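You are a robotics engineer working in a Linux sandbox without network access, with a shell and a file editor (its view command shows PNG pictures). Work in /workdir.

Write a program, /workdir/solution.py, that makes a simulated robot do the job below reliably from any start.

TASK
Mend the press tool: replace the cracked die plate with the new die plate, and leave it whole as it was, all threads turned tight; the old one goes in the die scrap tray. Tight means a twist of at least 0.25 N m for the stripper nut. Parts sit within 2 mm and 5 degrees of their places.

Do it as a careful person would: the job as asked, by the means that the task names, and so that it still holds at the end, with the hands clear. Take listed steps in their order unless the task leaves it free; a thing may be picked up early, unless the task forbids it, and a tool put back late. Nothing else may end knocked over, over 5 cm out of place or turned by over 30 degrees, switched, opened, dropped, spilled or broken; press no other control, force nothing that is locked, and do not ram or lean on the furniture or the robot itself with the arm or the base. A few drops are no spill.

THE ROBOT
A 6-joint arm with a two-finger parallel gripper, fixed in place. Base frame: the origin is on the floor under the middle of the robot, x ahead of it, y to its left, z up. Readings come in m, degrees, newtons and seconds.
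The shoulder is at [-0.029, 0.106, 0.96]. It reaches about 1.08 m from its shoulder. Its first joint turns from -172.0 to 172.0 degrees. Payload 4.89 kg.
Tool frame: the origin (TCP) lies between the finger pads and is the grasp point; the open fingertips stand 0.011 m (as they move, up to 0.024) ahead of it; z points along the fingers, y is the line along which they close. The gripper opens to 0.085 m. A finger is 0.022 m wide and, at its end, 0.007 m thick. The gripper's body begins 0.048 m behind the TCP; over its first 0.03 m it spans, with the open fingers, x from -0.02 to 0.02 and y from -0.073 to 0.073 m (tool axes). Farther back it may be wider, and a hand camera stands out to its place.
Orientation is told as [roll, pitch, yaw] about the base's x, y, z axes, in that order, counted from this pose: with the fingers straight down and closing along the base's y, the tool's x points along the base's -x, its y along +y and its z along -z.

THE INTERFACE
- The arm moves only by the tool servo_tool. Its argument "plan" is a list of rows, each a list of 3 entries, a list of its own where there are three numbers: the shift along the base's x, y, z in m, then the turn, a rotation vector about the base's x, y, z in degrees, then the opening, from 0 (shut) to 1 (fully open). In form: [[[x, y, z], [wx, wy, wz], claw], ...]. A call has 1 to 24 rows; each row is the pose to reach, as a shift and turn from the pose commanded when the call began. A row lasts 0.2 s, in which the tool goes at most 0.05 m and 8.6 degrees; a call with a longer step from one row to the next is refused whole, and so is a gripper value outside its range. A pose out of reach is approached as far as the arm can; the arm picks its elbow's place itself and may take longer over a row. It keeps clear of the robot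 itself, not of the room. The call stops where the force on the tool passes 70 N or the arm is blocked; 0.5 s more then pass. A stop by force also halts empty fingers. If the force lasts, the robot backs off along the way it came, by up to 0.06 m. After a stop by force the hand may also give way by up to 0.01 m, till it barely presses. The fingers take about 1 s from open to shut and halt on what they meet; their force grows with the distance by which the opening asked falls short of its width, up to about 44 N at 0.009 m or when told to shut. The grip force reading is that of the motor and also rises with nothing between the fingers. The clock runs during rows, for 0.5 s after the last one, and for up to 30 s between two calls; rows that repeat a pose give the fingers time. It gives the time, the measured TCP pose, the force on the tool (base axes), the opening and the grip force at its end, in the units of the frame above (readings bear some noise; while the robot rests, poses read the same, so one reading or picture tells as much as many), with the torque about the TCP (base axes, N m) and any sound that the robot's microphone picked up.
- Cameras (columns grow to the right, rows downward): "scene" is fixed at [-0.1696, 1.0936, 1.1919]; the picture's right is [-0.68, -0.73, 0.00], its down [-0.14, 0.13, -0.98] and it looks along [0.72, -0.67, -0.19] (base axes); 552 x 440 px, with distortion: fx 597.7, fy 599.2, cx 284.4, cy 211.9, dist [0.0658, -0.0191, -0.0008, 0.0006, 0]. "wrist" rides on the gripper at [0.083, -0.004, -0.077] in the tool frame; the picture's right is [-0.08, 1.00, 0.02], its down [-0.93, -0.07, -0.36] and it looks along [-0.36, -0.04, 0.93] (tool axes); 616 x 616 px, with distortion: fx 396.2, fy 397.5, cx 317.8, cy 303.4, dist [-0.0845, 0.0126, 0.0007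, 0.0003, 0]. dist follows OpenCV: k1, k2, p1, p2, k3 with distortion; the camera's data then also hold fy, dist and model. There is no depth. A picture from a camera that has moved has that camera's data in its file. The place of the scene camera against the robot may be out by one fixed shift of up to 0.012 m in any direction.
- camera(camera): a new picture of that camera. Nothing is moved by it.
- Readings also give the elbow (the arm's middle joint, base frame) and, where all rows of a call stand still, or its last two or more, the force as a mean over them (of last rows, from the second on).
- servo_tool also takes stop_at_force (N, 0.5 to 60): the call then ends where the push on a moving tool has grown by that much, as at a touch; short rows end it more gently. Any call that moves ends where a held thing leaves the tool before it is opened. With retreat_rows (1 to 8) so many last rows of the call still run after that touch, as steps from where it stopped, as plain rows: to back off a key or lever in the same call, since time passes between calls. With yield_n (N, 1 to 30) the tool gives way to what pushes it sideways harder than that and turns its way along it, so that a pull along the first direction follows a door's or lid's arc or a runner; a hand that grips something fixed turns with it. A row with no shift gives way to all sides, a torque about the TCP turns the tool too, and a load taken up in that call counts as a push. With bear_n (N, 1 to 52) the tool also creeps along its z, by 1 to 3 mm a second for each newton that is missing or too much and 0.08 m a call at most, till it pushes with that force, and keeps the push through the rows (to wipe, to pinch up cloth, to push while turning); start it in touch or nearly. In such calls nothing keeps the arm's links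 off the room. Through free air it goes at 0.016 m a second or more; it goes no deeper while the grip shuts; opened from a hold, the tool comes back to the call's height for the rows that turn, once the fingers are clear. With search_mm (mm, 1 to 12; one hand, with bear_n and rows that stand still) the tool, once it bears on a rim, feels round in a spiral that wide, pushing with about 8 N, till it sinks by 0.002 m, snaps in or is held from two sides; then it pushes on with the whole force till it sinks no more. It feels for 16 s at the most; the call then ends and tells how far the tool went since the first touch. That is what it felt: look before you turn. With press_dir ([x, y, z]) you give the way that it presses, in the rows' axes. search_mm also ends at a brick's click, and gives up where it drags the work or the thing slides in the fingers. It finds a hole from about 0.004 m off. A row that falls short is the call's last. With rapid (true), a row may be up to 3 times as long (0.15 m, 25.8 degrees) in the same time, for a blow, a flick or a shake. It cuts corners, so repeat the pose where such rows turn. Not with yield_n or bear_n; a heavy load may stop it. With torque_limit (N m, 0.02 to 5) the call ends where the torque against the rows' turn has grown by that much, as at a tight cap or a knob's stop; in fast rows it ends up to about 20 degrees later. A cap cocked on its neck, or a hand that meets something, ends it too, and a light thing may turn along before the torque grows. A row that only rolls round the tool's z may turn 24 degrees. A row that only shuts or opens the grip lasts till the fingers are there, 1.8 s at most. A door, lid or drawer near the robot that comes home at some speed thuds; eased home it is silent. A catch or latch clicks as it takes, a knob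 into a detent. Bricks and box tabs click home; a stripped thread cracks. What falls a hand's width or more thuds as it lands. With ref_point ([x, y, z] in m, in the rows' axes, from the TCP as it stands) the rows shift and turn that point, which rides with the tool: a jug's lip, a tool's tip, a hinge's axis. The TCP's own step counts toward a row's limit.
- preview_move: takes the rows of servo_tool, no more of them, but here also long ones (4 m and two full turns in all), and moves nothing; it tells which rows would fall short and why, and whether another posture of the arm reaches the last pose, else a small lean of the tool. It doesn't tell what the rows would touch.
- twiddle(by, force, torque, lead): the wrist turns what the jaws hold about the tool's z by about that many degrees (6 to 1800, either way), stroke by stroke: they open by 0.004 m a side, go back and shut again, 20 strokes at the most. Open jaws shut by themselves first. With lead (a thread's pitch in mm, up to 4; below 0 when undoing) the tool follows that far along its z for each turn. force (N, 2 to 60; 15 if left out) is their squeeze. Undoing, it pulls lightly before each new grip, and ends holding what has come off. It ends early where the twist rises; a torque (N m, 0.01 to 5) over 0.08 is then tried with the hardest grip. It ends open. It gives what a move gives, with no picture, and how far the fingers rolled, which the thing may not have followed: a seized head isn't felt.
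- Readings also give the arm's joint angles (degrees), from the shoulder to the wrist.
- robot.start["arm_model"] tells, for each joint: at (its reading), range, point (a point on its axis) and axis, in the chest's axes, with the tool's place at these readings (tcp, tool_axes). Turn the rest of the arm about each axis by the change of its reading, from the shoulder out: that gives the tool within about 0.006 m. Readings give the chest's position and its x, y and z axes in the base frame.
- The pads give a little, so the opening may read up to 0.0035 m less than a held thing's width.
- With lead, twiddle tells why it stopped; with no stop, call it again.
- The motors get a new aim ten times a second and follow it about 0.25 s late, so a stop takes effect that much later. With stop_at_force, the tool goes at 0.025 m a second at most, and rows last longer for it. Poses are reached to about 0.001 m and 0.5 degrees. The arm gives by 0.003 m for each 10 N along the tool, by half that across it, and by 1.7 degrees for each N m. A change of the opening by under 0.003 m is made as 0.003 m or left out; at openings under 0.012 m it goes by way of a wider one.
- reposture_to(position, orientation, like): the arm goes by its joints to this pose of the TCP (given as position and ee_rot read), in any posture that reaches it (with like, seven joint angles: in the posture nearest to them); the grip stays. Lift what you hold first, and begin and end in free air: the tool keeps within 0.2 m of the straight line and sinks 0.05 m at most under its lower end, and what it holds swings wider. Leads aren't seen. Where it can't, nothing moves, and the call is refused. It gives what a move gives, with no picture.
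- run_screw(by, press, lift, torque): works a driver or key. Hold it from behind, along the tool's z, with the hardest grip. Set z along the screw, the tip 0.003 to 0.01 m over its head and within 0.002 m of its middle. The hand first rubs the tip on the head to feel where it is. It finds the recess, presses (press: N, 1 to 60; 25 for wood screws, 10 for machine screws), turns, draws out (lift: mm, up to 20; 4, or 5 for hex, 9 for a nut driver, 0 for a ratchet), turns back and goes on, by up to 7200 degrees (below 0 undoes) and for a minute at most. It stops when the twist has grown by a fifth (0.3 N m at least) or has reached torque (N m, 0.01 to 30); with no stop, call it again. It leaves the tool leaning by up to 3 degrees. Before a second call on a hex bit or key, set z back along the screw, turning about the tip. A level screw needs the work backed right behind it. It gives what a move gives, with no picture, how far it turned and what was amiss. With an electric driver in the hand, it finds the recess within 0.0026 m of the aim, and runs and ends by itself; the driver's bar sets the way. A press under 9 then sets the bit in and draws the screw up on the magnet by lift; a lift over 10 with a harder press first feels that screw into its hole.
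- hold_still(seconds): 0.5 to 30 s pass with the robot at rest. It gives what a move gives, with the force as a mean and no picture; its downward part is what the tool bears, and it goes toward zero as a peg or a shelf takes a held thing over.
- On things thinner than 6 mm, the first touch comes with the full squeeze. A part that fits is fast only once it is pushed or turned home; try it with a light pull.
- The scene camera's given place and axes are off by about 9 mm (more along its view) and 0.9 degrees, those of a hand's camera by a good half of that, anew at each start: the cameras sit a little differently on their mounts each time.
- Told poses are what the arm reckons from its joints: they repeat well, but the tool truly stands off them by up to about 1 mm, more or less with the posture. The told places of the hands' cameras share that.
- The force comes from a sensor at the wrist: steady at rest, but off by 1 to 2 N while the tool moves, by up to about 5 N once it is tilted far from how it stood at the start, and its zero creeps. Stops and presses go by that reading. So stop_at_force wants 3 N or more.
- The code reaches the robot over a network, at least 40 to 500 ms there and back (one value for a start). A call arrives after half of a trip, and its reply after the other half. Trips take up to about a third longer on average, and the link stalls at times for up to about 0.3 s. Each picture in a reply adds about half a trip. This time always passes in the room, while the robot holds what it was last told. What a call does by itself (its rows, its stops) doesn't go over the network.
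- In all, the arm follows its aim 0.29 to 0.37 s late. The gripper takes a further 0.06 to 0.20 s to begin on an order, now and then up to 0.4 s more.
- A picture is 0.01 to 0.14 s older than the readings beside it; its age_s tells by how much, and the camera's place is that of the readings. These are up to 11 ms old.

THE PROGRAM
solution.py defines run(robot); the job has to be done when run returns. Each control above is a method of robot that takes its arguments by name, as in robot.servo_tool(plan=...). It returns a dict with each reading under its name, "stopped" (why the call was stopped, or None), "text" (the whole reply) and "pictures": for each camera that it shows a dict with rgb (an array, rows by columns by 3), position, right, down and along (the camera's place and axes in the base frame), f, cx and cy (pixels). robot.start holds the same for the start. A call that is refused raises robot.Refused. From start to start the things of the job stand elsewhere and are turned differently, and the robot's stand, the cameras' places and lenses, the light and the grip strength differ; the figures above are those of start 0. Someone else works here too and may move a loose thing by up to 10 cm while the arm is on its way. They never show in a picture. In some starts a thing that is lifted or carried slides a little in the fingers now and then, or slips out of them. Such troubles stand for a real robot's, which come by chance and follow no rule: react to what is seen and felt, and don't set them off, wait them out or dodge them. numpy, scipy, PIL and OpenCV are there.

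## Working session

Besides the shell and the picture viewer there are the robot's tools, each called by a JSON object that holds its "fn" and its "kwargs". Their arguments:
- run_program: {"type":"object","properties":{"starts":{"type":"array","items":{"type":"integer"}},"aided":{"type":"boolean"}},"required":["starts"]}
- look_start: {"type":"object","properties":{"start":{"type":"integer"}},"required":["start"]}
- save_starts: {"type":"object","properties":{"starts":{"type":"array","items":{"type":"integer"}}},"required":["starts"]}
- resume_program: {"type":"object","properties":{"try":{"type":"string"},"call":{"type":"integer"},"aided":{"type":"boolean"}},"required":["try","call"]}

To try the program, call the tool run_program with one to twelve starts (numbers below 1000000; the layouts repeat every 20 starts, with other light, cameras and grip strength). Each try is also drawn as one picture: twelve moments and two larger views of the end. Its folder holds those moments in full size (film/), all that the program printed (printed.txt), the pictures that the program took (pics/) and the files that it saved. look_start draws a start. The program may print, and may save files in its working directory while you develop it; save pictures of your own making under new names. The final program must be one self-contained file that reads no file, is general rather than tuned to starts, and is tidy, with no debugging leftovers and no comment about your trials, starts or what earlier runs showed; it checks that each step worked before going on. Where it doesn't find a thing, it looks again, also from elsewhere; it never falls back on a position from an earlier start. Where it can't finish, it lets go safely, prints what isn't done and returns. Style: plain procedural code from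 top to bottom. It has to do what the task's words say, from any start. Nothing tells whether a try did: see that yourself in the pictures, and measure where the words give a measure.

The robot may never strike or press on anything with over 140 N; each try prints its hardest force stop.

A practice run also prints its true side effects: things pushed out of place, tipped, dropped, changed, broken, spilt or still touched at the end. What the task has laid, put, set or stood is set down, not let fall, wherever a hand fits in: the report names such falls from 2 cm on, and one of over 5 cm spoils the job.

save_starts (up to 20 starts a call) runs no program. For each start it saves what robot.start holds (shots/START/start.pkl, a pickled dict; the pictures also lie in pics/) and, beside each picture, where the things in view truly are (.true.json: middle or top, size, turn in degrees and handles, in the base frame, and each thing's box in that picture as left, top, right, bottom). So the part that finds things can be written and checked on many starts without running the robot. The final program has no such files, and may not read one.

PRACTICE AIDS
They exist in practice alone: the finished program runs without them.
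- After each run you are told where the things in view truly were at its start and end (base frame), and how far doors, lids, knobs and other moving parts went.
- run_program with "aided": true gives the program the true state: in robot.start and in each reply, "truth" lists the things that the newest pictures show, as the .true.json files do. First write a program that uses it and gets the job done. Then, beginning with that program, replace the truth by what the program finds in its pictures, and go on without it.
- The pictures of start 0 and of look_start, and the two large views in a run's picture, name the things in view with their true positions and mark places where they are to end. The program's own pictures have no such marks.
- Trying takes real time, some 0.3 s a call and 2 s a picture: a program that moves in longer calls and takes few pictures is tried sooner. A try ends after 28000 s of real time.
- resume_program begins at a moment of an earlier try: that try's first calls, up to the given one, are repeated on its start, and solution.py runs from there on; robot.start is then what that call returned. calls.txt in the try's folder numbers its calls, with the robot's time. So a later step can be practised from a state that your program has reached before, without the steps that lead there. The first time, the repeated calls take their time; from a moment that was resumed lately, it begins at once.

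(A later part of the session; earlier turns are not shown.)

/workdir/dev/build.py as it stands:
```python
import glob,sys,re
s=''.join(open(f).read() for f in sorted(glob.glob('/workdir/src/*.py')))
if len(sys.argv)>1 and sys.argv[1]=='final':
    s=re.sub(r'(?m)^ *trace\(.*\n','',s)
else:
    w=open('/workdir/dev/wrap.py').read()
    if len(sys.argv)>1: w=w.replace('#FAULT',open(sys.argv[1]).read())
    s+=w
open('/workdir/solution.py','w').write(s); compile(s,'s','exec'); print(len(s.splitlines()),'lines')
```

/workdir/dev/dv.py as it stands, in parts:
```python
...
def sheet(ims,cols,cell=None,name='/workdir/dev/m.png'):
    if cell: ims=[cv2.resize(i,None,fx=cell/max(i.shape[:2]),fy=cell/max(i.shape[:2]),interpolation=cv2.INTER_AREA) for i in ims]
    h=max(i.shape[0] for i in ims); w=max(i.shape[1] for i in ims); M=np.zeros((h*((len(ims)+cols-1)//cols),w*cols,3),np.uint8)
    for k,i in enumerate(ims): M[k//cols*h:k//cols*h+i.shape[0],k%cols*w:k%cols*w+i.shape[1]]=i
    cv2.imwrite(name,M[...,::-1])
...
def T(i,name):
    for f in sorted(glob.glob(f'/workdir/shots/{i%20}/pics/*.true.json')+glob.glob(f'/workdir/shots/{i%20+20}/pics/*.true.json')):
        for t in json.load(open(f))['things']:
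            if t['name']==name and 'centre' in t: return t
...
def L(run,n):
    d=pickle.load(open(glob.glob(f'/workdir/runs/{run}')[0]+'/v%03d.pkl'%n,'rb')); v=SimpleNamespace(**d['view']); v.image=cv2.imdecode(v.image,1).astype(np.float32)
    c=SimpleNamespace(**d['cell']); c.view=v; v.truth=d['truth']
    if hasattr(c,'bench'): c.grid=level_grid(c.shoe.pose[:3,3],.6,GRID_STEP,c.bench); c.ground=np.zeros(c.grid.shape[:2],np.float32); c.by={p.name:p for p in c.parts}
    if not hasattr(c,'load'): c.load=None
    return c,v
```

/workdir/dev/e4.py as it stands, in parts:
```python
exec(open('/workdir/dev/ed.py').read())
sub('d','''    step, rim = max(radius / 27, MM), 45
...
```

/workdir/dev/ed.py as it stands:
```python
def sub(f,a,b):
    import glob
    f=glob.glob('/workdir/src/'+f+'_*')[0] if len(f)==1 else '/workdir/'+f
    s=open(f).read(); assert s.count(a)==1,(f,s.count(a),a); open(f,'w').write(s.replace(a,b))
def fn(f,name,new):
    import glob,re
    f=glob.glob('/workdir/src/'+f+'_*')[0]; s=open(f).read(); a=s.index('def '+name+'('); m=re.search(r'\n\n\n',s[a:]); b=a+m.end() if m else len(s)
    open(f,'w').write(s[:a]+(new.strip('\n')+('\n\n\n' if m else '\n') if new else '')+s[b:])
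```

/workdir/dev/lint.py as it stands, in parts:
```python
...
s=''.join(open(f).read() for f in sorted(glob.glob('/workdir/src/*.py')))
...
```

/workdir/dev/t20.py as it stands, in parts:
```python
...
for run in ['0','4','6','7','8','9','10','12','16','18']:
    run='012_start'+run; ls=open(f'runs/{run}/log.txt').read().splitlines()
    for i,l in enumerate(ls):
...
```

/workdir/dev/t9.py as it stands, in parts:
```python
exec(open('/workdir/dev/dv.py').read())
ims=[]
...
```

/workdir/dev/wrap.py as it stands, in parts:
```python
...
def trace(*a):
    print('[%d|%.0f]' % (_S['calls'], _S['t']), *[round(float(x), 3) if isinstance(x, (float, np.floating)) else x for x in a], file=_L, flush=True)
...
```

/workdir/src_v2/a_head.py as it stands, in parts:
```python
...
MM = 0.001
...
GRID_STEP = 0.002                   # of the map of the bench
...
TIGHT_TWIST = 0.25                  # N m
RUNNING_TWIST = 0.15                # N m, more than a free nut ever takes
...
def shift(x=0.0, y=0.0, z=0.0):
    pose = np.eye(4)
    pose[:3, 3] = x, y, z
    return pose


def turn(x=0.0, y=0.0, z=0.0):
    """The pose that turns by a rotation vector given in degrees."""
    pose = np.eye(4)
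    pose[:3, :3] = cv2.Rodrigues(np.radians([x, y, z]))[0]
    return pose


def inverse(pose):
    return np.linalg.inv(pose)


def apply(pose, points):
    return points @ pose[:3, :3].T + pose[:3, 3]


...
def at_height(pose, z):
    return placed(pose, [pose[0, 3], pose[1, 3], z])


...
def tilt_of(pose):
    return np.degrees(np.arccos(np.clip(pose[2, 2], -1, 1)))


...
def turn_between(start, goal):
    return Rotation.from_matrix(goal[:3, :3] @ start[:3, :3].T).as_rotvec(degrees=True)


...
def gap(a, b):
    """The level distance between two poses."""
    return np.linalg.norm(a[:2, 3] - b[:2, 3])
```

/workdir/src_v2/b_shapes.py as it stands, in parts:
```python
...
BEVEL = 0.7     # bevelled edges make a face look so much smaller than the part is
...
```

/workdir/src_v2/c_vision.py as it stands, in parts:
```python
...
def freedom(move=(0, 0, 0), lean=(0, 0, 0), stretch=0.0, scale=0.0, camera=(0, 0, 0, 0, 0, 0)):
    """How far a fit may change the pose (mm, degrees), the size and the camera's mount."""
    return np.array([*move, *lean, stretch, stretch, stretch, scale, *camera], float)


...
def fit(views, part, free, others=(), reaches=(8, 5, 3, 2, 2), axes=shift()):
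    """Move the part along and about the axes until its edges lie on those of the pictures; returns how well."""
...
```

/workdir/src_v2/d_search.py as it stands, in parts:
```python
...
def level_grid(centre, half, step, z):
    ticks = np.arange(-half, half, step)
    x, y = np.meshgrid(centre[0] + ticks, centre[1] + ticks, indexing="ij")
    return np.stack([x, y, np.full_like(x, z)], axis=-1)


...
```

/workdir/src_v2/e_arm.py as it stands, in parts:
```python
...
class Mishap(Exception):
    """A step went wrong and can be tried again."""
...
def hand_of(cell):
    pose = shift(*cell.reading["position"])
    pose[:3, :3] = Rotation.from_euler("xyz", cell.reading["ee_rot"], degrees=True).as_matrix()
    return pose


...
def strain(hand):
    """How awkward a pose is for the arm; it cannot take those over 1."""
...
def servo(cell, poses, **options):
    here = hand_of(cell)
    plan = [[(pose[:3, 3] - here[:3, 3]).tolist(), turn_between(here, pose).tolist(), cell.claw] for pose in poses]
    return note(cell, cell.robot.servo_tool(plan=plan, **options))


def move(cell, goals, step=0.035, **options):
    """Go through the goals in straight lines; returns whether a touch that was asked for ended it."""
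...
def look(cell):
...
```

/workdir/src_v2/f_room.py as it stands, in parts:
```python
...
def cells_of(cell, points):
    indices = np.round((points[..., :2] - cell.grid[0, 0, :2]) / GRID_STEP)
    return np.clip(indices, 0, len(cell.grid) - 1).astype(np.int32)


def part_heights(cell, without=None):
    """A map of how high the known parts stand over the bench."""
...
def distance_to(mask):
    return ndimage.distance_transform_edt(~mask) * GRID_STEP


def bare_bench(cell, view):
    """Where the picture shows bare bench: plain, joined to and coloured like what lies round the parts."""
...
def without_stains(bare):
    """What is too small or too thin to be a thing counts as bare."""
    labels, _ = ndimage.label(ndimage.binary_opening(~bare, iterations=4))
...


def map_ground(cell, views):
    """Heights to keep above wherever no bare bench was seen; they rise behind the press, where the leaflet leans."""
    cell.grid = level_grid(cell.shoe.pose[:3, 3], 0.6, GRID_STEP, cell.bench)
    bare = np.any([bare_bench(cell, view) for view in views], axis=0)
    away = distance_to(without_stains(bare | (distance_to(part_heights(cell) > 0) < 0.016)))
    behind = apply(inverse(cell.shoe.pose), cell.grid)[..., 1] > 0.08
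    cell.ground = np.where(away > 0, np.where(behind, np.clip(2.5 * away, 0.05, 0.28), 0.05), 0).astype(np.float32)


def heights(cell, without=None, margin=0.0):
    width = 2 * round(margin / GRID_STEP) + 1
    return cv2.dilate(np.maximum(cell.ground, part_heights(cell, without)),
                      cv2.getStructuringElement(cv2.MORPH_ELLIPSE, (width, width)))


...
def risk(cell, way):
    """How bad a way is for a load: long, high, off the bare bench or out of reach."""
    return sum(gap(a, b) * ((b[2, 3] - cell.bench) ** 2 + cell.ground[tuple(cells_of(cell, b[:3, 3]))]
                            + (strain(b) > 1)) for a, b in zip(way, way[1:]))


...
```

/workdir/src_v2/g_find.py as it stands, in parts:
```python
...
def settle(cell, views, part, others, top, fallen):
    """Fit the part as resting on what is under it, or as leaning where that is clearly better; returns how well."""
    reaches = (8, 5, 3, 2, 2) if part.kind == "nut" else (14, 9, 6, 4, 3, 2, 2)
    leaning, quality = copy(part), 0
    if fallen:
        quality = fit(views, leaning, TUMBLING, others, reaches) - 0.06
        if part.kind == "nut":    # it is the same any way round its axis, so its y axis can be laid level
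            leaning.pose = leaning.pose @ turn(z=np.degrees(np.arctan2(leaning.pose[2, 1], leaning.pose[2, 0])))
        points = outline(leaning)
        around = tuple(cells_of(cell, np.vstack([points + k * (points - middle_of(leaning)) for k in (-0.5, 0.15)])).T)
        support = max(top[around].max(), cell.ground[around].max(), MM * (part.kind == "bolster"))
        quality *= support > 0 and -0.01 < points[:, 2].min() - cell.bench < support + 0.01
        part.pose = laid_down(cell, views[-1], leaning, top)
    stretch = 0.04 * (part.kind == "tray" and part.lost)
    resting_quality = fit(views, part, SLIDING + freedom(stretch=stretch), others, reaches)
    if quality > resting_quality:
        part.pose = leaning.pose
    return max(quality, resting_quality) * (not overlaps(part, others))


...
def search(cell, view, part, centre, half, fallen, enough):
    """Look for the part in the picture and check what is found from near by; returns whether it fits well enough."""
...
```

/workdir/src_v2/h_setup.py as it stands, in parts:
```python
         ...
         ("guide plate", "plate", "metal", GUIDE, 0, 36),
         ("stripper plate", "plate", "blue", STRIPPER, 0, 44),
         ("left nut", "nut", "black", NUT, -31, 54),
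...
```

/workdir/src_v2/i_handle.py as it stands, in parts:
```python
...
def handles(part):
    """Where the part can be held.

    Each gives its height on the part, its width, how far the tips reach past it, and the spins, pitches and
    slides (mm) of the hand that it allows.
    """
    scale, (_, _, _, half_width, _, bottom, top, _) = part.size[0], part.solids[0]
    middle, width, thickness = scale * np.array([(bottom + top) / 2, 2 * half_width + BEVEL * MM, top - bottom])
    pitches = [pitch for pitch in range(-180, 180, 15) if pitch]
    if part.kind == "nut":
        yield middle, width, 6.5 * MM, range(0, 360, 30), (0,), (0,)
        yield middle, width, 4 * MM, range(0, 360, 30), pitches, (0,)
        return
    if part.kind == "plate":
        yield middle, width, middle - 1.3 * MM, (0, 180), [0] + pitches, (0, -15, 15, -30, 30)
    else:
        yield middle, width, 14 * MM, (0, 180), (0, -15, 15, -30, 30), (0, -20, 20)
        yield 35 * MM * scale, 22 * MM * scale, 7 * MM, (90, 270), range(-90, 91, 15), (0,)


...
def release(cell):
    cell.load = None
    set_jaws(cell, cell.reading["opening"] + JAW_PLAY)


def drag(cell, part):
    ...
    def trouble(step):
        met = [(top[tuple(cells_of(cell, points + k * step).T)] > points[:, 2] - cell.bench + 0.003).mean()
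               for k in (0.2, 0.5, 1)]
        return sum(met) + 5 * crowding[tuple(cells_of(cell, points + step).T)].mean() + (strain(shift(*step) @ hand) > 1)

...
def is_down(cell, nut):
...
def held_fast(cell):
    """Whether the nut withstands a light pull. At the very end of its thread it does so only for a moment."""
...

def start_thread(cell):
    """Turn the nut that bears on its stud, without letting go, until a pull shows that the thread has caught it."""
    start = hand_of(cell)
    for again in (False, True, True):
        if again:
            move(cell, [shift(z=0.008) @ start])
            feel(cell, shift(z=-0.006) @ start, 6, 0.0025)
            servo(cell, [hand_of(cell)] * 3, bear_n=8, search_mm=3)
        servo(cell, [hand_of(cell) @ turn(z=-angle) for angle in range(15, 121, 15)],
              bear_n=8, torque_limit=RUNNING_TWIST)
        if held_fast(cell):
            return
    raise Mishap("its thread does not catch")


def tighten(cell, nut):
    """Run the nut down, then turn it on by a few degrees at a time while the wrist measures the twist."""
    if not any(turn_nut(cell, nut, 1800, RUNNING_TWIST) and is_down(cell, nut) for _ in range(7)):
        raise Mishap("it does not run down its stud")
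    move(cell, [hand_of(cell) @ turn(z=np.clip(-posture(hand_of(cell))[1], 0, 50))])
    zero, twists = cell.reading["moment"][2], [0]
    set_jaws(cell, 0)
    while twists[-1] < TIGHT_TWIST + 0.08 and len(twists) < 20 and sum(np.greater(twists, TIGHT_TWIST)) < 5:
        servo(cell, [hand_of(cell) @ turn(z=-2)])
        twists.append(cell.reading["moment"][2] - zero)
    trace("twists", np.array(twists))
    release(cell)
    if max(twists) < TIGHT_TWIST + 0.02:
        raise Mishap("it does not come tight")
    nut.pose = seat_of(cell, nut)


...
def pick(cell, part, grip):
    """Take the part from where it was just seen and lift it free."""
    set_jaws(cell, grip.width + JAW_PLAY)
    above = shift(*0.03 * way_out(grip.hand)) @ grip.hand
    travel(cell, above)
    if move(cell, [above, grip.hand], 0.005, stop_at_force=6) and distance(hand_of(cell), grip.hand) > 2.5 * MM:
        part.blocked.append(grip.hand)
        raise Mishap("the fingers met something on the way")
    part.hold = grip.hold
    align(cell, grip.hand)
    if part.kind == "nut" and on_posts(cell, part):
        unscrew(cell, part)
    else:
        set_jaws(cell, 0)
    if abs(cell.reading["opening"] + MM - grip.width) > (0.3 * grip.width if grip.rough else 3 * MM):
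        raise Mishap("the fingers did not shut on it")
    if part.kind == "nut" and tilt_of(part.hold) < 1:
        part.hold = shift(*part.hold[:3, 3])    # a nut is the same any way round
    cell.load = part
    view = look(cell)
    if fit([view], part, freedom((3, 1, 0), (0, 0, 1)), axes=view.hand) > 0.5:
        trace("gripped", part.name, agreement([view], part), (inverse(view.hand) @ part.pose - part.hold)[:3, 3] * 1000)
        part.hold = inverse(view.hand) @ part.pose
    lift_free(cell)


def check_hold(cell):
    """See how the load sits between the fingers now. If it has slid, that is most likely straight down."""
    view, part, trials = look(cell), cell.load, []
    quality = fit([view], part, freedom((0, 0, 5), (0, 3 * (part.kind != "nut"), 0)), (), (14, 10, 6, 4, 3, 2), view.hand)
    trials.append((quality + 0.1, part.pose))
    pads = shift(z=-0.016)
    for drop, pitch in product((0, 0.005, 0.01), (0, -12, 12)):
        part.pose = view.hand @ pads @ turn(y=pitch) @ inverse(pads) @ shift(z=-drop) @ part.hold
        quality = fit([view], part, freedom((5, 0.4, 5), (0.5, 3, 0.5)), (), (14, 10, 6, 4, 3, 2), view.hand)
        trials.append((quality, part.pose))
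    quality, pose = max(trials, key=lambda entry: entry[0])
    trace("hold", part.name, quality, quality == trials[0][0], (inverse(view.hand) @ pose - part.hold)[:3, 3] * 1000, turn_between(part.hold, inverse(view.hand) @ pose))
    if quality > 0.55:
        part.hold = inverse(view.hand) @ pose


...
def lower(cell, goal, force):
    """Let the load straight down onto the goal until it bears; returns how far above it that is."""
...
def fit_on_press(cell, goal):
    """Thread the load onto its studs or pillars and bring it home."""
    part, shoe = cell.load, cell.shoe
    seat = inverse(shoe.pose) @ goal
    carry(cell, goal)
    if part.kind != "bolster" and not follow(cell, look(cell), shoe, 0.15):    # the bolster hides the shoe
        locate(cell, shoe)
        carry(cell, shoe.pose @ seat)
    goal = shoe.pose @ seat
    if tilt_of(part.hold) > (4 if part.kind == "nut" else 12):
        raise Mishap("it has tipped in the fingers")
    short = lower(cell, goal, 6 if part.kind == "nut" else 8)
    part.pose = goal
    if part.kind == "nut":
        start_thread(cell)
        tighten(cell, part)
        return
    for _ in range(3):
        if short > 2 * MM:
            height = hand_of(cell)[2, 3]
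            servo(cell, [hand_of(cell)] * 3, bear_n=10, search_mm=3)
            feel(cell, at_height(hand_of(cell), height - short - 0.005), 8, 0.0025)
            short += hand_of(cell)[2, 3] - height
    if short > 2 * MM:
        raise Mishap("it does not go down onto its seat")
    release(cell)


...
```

```bash
cd /workdir && cat > dev/t21.py <<'E'
exec(open('/workdir/dev/dv.py').read())
import re
rows=[]
for d in sorted(glob.glob('/workdir/runs/017_start*')+glob.glob('/workdir/runs/012_start*')):
    txt=open(d+'/log.txt').read(); txt=txt[txt.find('done stripper plate press'):]
    for m in re.finditer(r'hold (\w+ nut) .*\n.*follow v(\d+) die shoe True \S+ \[(.*?)\] y(\S+)',txt):
        n=int(m.group(2)); c,v=L(os.path.basename(d),n); c2,_=L(os.path.basename(d),n+1)
        nut=c2.by[m.group(1)]; hold=nut.hold; hold0=c.by[m.group(1)].hold
        tn=[t for t in v.truth if 'nut' in t['name'] and 'centre' in t]; ts=[t for t in v.truth if t['name']=='stripper plate']
        if not tn or not ts: continue
        t=min(tn,key=lambda t:np.linalg.norm(t['centre']-v.hand[:3,3]))
        true_h=apply(inverse(v.hand),np.array(t['centre']))*1000
        sh=np.array([float(x) for x in m.group(3).split()])
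        e_new=v.hand[:2,:2].T@(np.array(ts[0]['centre'][:2])*1000-sh[:2]); e_old=v.hand[:2,:2].T@(np.array(ts[0]['centre'][:2])-c.shoe.pose[:2,3])*1000
        rows.append(np.r_[true_h[:2],hold[:2,3]*1000,e_new,e_old]); print(os.path.basename(d),n,rows[-1])
R=np.array(rows)
for nm,e in (('fit hold, hover shoe',R[:,:2]-R[:,2:4]-R[:,4:6]),('zero hold, hover shoe',R[:,:2]-R[:,4:6]),('fit hold, old shoe',R[:,:2]-R[:,2:4]-R[:,6:8]),('zero hold, old shoe',R[:,:2]-R[:,6:8])): print(nm,e.mean(0),e.std(0))
E
python dev/t21.py | tail -44
```

```text
012_start12 69 [ 0.39  0.3  -0.61 -0.27  0.96 -0.18  0.57  0.07]
012_start16 67 [-0.05  0.12 -0.37  0.39  0.38  0.5  -0.02  0.6 ]
012_start16 74 [-0.5   0.54 -1.03  0.32  0.96 -0.33  0.66 -0.44]
012_start17 62 [ 0.42  1.1  -0.45 -0.04  1.47  0.59  0.69  0.94]
012_start18 71 [-0.9  -0.77 -0.5  -0.07 -0.99  0.08  0.35 -0.32]
012_start18 79 [-1.12 -0.53 -1.76  0.05  0.14 -0.55  0.19 -0.25]
012_start4 93 [ 0.58  0.37 -0.34 -0.51  0.85  0.29 -0.48  0.35]
012_start4 102 [ 0.96 -1.1  -1.46 -0.52  0.76 -0.33  0.29 -0.36]
012_start6 141 [-0.31  0.36 -1.83  0.15  0.85  0.13  0.   -0.21]
012_start6 162 [ 0.13  0.08  0.44  0.18 -0.36  0.21 -0.33 -0.37]
012_start6 169 [-0.24  0.37 -1.24  0.08  0.8   0.01  0.1  -0.11]
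012_start7 62 [-0.91  0.66 -1.44  0.84 -1.09 -0.76 -0.41 -0.78]
012_start7 69 [ 0.82  0.37 -0.94  0.76  0.03 -0.28  0.54 -0.26]
012_start8 68 [ 0.85 -0.25 -0.66  0.26 -0.76  0.09 -0.5   0.01]
012_start8 75 [ 1.08 -0.22  0.41  0.14  0.16  0.13 -0.32  0.21]
012_start9 68 [ 0.82  0.04 -0.12 -0.2   0.36 -0.62 -0.38 -0.65]
012_start9 75 [ 0.73  0.33 -1.02 -0.16  0.75  0.58  0.12  0.89]
017_start0 62 [-0.2   0.21 -0.73 -0.05  1.2  -0.04  0.45 -0.27]
017_start0 69 [-0.23 -0.32 -0.39 -0.04  0.2  -0.13 -0.37  0.26]
017_start17 68 [ 0.23  1.22 -0.5   0.01  1.06  1.74  0.83  1.5 ]
017_start17 75 [ 1.15  0.94  0.29 -0.   -0.03  1.24 -0.08  1.5 ]
017_start3 70 [-0.17  0.92 -1.78  0.48 -0.84 -0.17 -0.47 -0.27]
017_start3 77 [ 1.24  0.1  -0.02  0.42 -0.48 -0.3   0.18  0.12]
017_start4 64 [-0.53  0.81  0.58 -0.4   0.2   1.3  -0.94  1.3 ]
017_start4 71 [-0.33  0.51 -0.92 -0.53 -0.64  1.13 -0.63  1.05]
017_start41 60 [0.92 0.72 1.61 0.08 1.04 0.32 0.46 0.13]
017_start41 67 [-0.45 -0.13 -1.71  0.18  0.07 -0.57 -0.67 -0.38]
017_start45 74 [ 0.04 -0.34 -1.39 -0.3  -0.8   0.72 -0.25  0.7 ]
017_start45 81 [ 0.75 -0.22 -0.43 -0.3   0.89  0.25  0.38  0.36]
017_start51 58 [ 0.16  0.63 -1.76  0.35 -0.84  0.9  -0.33  0.72]
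017_start51 64 [-0.03  0.32 -1.43  0.31  1.06  0.56  0.29  0.8 ]
017_start53 71 [ 0.28 -0.6  -1.16 -0.39 -0.67 -0.3   0.22 -0.34]
017_start53 78 [-0.03 -1.3  -1.63 -0.32  0.92  0.09  0.35  0.32]
017_start55 67 [ 0.19  0.32 -1.11 -0.05 -0.04  0.53  0.23  0.84]
017_start55 74 [-0.09 -0.28 -1.25  0.1   0.62 -0.02 -0.05  0.69]
017_start55 84 [ 0.88 -0.33  1.15 -0.04  0.82 -0.   -0.09  0.67]
017_start6 78 [ 0.07 -0.25 -1.25  0.16  0.04 -0.1   0.75  0.14]
017_start6 84 [-0.56 -0.31 -0.8   0.22  0.73 -0.18 -0.03 -0.21]
017_start9 60 [ 0.54 -0.62 -0.92 -0.1   0.55 -0.6  -0.13 -0.59]
017_start9 67 [-0.03 -0.18 -0.5  -0.15  0.52  0.42  0.26  0.41]
fit hold, hover shoe [ 0.5  -0.07] [1.04 0.47]
zero hold, hover shoe [-0.09 -0.06] [0.79 0.54]
fit hold, old shoe [ 0.67 -0.14] [0.89 0.56]
zero hold, old shoe [ 0.08 -0.14] [0.67 0.63]
```

```bash
cd /workdir && cat > dev/t22.py <<'E'
exec(open('/workdir/dev/dv.py').read())
import re
rows={}
for d in sorted(glob.glob('/workdir/runs/017_start*')+glob.glob('/workdir/runs/012_start*')):
    txt=open(d+'/log.txt').read(); txt=txt[txt.find('done cracked die plate aside'):]
    for m in re.finditer(r'hold ([\w ]+ plate) (.*)\n.*follow v(\d+) die shoe True \S+ \[(.*?)\] y(\S+)(?:.*\n){1,4}?.*lower [\w ]+ plate (\S+)',txt):
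        n=int(m.group(3)); c,v=L(os.path.basename(d),n); c2,_=L(os.path.basename(d),n+1)
        nut=c2.by[m.group(1)]; hold=nut.hold
        tn=[t for t in v.truth if m.group(1) in t['name'] and 'centre' in t]; ts=[t['centre'] for t in v.truth if t['name']=='stop collar']
        if not tn or len(ts)<2: continue
        true_h=apply(inverse(v.hand),np.array(tn[0]['centre']))*1000
        sh=np.array([float(x) for x in m.group(4).split()]); ts=np.mean(ts,axis=0)
        e_new=v.hand[:2,:2].T@(ts[:2]*1000-sh[:2]); e_old=v.hand[:2,:2].T@(ts[:2]-c.shoe.pose[:2,3])*1000
        r=np.r_[true_h[:2],hold[:2,3]*1000,e_new,e_old,float(m.group(6))]
        if abs(r[2])<5: rows.setdefault(m.group(1),[]).append(r)
        if r[-1]>1: print(os.path.basename(d),n,m.group(1),r,m.group(2))
for k,R in rows.items():
  R=np.array(R); print(k,len(R))
  for nm,e in (('fit hold, hover shoe',R[:,:2]-R[:,2:4]-R[:,4:6]),('zero hold, hover shoe',R[:,:2]-R[:,4:6]),('fit hold, old shoe',R[:,:2]-R[:,2:4]-R[:,6:8]),('zero hold, old shoe',R[:,:2]-R[:,6:8])): print('  ',nm,e.mean(0),e.std(0))
E
python dev/t22.py | tail -44 | cut -c1-200
```

```text
012_start10 56 guide plate [-0.68 -0.02 -1.    0.11 -0.41 -0.2  -0.31  0.08 10.63] 0.955 True [-0.03 -0.    0.06] [-0.   0.5 -0. ]
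012_start12 50 new die plate [ 1.85 -0.5  -0.05  0.    0.62  0.19  0.43 -0.04 24.83] 0.917 True [-0.05  0.   -1.05] [-0.    0.44  0.  ]
012_start18 59 new die plate [-0.48  0.34 -0.08 -0.13  0.34  0.16  0.45  0.36 22.92] 0.876 False [ 1.21 -0.07 -1.16] [ 0.05 -0.26  0.07]
017_start42 52 guide plate [ 0.39 -0.56 -0.02  0.    0.23  0.46  0.25  0.3   9.82] 0.888 True [-0.02  0.   -2.72] [0.   0.26 0.  ]
new die plate 22
   fit hold, hover shoe [ 0.1  -0.05] [0.47 0.35]
   zero hold, hover shoe [ 0.05 -0.07] [0.52 0.41]
   fit hold, old shoe [ 0.08 -0.12] [0.58 0.44]
   zero hold, old shoe [ 0.03 -0.14] [0.61 0.41]
guide plate 23
   fit hold, hover shoe [-0.06 -0.05] [0.51 0.46]
   zero hold, hover shoe [-0.13 -0.08] [0.53 0.45]
   fit hold, old shoe [-0.08 -0.14] [0.51 0.53]
   zero hold, old shoe [-0.15 -0.17] [0.45 0.52]
stripper plate 23
   fit hold, hover shoe [ 0.06 -0.05] [0.52 0.37]
   zero hold, hover shoe [ 0.08 -0.05] [0.76 0.4 ]
   fit hold, old shoe [ 0.05 -0.12] [0.6  0.42]
   zero hold, old shoe [ 0.07 -0.13] [0.74 0.38]
```

```bash
cd /workdir && cat >> dev/dv.py <<'E'
def G(run):
    import re
    txt=open(f'/workdir/runs/{run}/log.txt').read(); n=int(re.search(r'follow v(\d+) scrap tray',txt).group(1))
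    c,_=L(run,n+1); vs=[L(run,k)[1] for k in range(1,n)]
    for v in vs: v.mount=c.mount
    map_ground(c,vs); return c.grid,c.ground
def LG(run,n):
    c,v=L(run,n); c.grid,c.ground=G(run); return c,v
E
cat > dev/t23.py <<'E'
exec(open('/workdir/dev/dv.py').read())
c,v=LG('017_start42',67)
top=heights(c); im=np.clip(top*2500,0,255).astype(np.uint8); im=np.dstack([im]*3)
p=c.by['left nut']; i,j=cells_of(c,p.pose[:3,3]); cv2.circle(im,(int(j),int(i)),9,(255,0,0),1)
sheet([im[::-1,::-1].copy(),np.clip(v.image,0,255).astype(np.uint8)],2)
E
python dev/t23.py
```

```text
(no output)
```

View /workdir/dev/m.png

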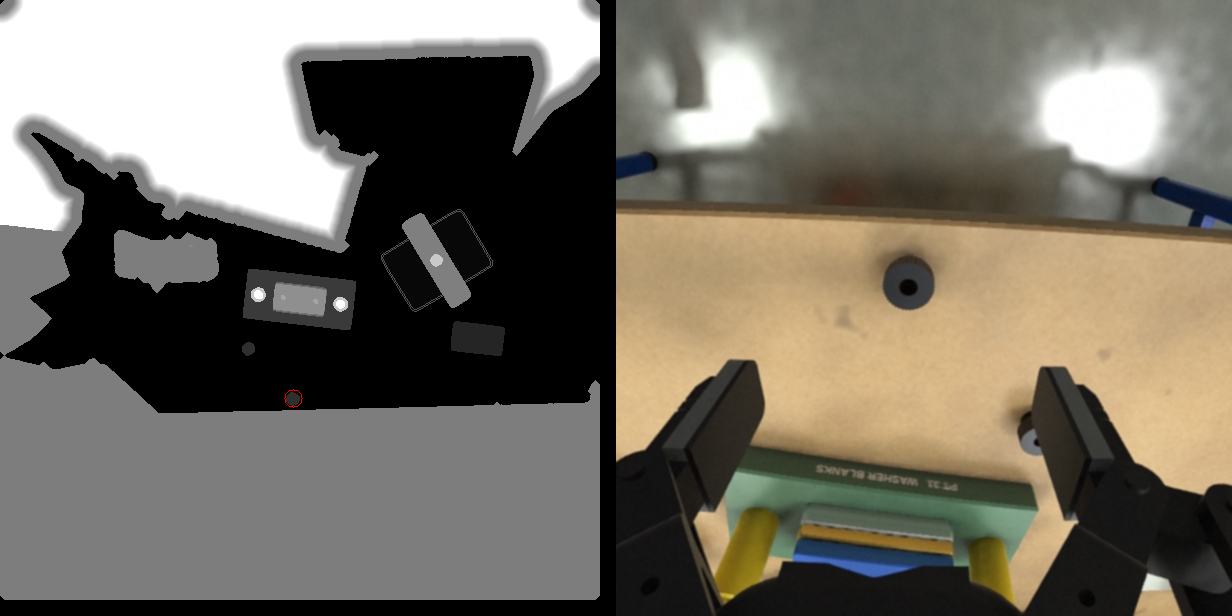

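```bash
cd /workdir && cat > dev/e7.py <<'E'
exec(open('/workdir/dev/ed.py').read())
fn('f','map_ground','''
def map_ground(cell, views):
    """Heights to keep above wherever no bare bench was seen.

    They rise behind the press, where the leaflet leans, and are next to nothing before the bench's edge.
    """
    cell.grid = level_grid(cell.shoe.pose[:3, 3], 0.6, GRID_STEP, cell.bench)
    bare = np.any([bare_bench(cell, view) for view in views], axis=0)
    away = distance_to(without_stains(bare | (distance_to(part_heights(cell) > 0) < 0.016)))
    depth = apply(inverse(cell.shoe.pose), cell.grid)[..., 1]
    before = (np.cumsum(bare, axis=0) == 0) & (depth < -0.1)
    cell.ground = np.select([away == 0, before, depth > 0.08], [0, MM, np.clip(2.5 * away, 0.05, 0.28)], 0.05)
''')
sub('f','''    return sum(gap(a, b) * ((b[2, 3] - cell.bench) ** 2 + cell.ground[tuple(cells_of(cell, b[:3, 3]))]
                            + (strain(b) > 1)) for a, b in zip(way, way[1:]))''','''    return sum(gap(a, b) * ((b[2, 3] - cell.bench) ** 2 + 0.05 * (cell.ground[tuple(cells_of(cell, b[:3, 3]))] > 0)
                            + (strain(b) > 1)) for a, b in zip(way, way[1:]))''')
sub('i','''    middle, width, thickness = scale * np.array([(bottom + top) / 2, 2 * half_width + BEVEL * MM, top - bottom])''','''    middle, width = scale * (bottom + top) / 2, scale * (2 * half_width + BEVEL * MM)''')
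fn('i','start_thread','''
def start_thread(cell, goal):
    """Turn the nut on its stud, without letting go, until a pull shows that the thread has caught it."""
    nut, above = cell.load, hand_of(cell)
    for x, y in ((0, 0), (1.4, 0), (-1.4, 0), (0, 1.4), (0, -1.4)):
        lower(cell, goal @ shift(x * MM, y * MM), 6)
        servo(cell, [hand_of(cell) @ turn(z=-angle) for angle in range(15, 121, 15)],
              bear_n=8, torque_limit=RUNNING_TWIST)
        nut.pose = hand_of(cell) @ nut.hold
        if held_fast(cell):
            if not is_down(cell, nut):
                return
            release(cell)
            raise Mishap("it has sunk past its thread")
        move(cell, [at_height(hand_of(cell), above[2, 3]), above])
    raise Mishap("its thread does not catch")
''')
sub('i','''    while twists[-1] < TIGHT_TWIST + 0.08 and len(twists) < 20 and sum(np.greater(twists, TIGHT_TWIST)) < 5:''',
'''    while np.mean(twists[-2:]) < TIGHT_TWIST + 0.1 and sum(np.greater(twists, TIGHT_TWIST)) < 7 and len(twists) < 24:''')
sub('i','''    if part.kind == "nut" and tilt_of(part.hold) < 1:
        part.hold = shift(*part.hold[:3, 3])    # a nut is the same any way round
    cell.load = part
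    view = look(cell)
    if fit([view], part, freedom((3, 1, 0), (0, 0, 1)), axes=view.hand) > 0.5:''','''    if part.kind == "nut":    # it is the same any way round its axis, so its y axis can be the hand's
        part.hold = part.hold @ turn(z=np.degrees(np.arctan2(-part.hold[1, 0], part.hold[1, 1])))
    cell.load = part
    view = look(cell)
    free = freedom((0, 1, 1)) if part.kind == "nut" else freedom((3, 1, 0), (0, 0, 1))
    if fit([view], part, free, axes=view.hand) > 0.5:''')
sub('i','''    short = lower(cell, goal, 6 if part.kind == "nut" else 8)
    part.pose = goal
    if part.kind == "nut":
        start_thread(cell)
        tighten(cell, part)
        return
''','''    if part.kind == "nut":
        start_thread(cell, goal)
        tighten(cell, part)
        return
    short, part.pose = lower(cell, goal, 8), goal
''')
sub('i','''        return sum(met) + 5 * crowding[tuple(cells_of(cell, points + step).T)].mean() + (strain(shift(*step) @ hand) > 1)''',
'''        crowded = crowding[tuple(cells_of(cell, points + step).T)].mean()
        return sum(met) + 5 * crowded + (strain(shift(*step) @ hand) > 1)''')
fn('i','check_hold','''
def check_hold(cell):
    """See how the load sits between the fingers now. If it has slid, that is most likely straight down."""
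    view, part, reaches, pads = look(cell), cell.load, (14, 10, 6, 4, 3, 2), shift(z=-0.016)
    quality = fit([view], part, freedom((0, 0, 5), (0, 3 * (part.kind != "nut"), 0)), (), reaches, view.hand)
    trials = [(quality + 0.1, part.pose)]
    for drop, pitch in product((0, 0.005, 0.01), (0, -12, 12)):
        part.pose = view.hand @ pads @ turn(y=pitch) @ inverse(pads) @ shift(z=-drop) @ part.hold
        quality = fit([view], part, freedom((5, 0.4, 5), (0.5, 3, 0.5)), (), reaches, view.hand)
        trials.append((quality, part.pose))
    quality, pose = max(trials, key=lambda entry: entry[0])
    trace("hold", part.name, quality, quality == trials[0][0], (inverse(view.hand) @ pose - part.hold)[:3, 3] * 1000, turn_between(part.hold, inverse(view.hand) @ pose))
    if quality > 0.55:
        part.hold = inverse(view.hand) @ pose
''')
sub('i','''                yield abs(slide) / 15 + lift / 2 + 4 * np.ptp(pinched[:, 2]) / width * (not by_faces), \\
                    inverse(hand) @ part.pose, width''','''                askew = 0 if by_faces else np.ptp(pinched[:, 2]) / width
                yield abs(slide) / 15 + lift / 2 + 4 * askew, inverse(hand) @ part.pose, width''')
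E
python dev/e7.py && cat > dev/f1.py <<'E'
_rng = np.random.default_rng(); _S['drops'] = 0
def _fault(s, k):
    c = _S['cell']
    if c is None or not c.load or len(k) > 1 or len(k['plan']) < 7 or _S['drops'] >= 6 or _rng.random() > .25: return
    i = int(_rng.integers(0, len(k['plan']) - 2)); o = min(1, (c.reading['opening'] + .008) / .085); _S['drops'] += 1
    plan = [[a, b, o if j >= i else g] for j, (a, b, g) in enumerate(k['plan'][:i + 3])]
    s.r.servo_tool(plan=plan); r = dict(s.r.servo_tool(plan=[[[0, 0, 0], [0, 0, 0], 0]] * 2)); _S['calls'] += 2
    trace('INJECT', c.load.name, r['position'], r['opening'], 'height', (r['position'][2] - c.bench) * 1000)
    r['stopped'] = 'the held thing left the tool'
    return r
_S['fault'] = _fault
E
python dev/lint.py | head; python dev/build.py dev/f1.py
```

```text
unused corners flat
unused errors new_pose
unused errors new_size
unused errors new_mount
unused likely_poses direction
unused likely_poses edges
unused spot_press view
unused spot_press colour
unused servo here
unused others_than part
1619 lines
```

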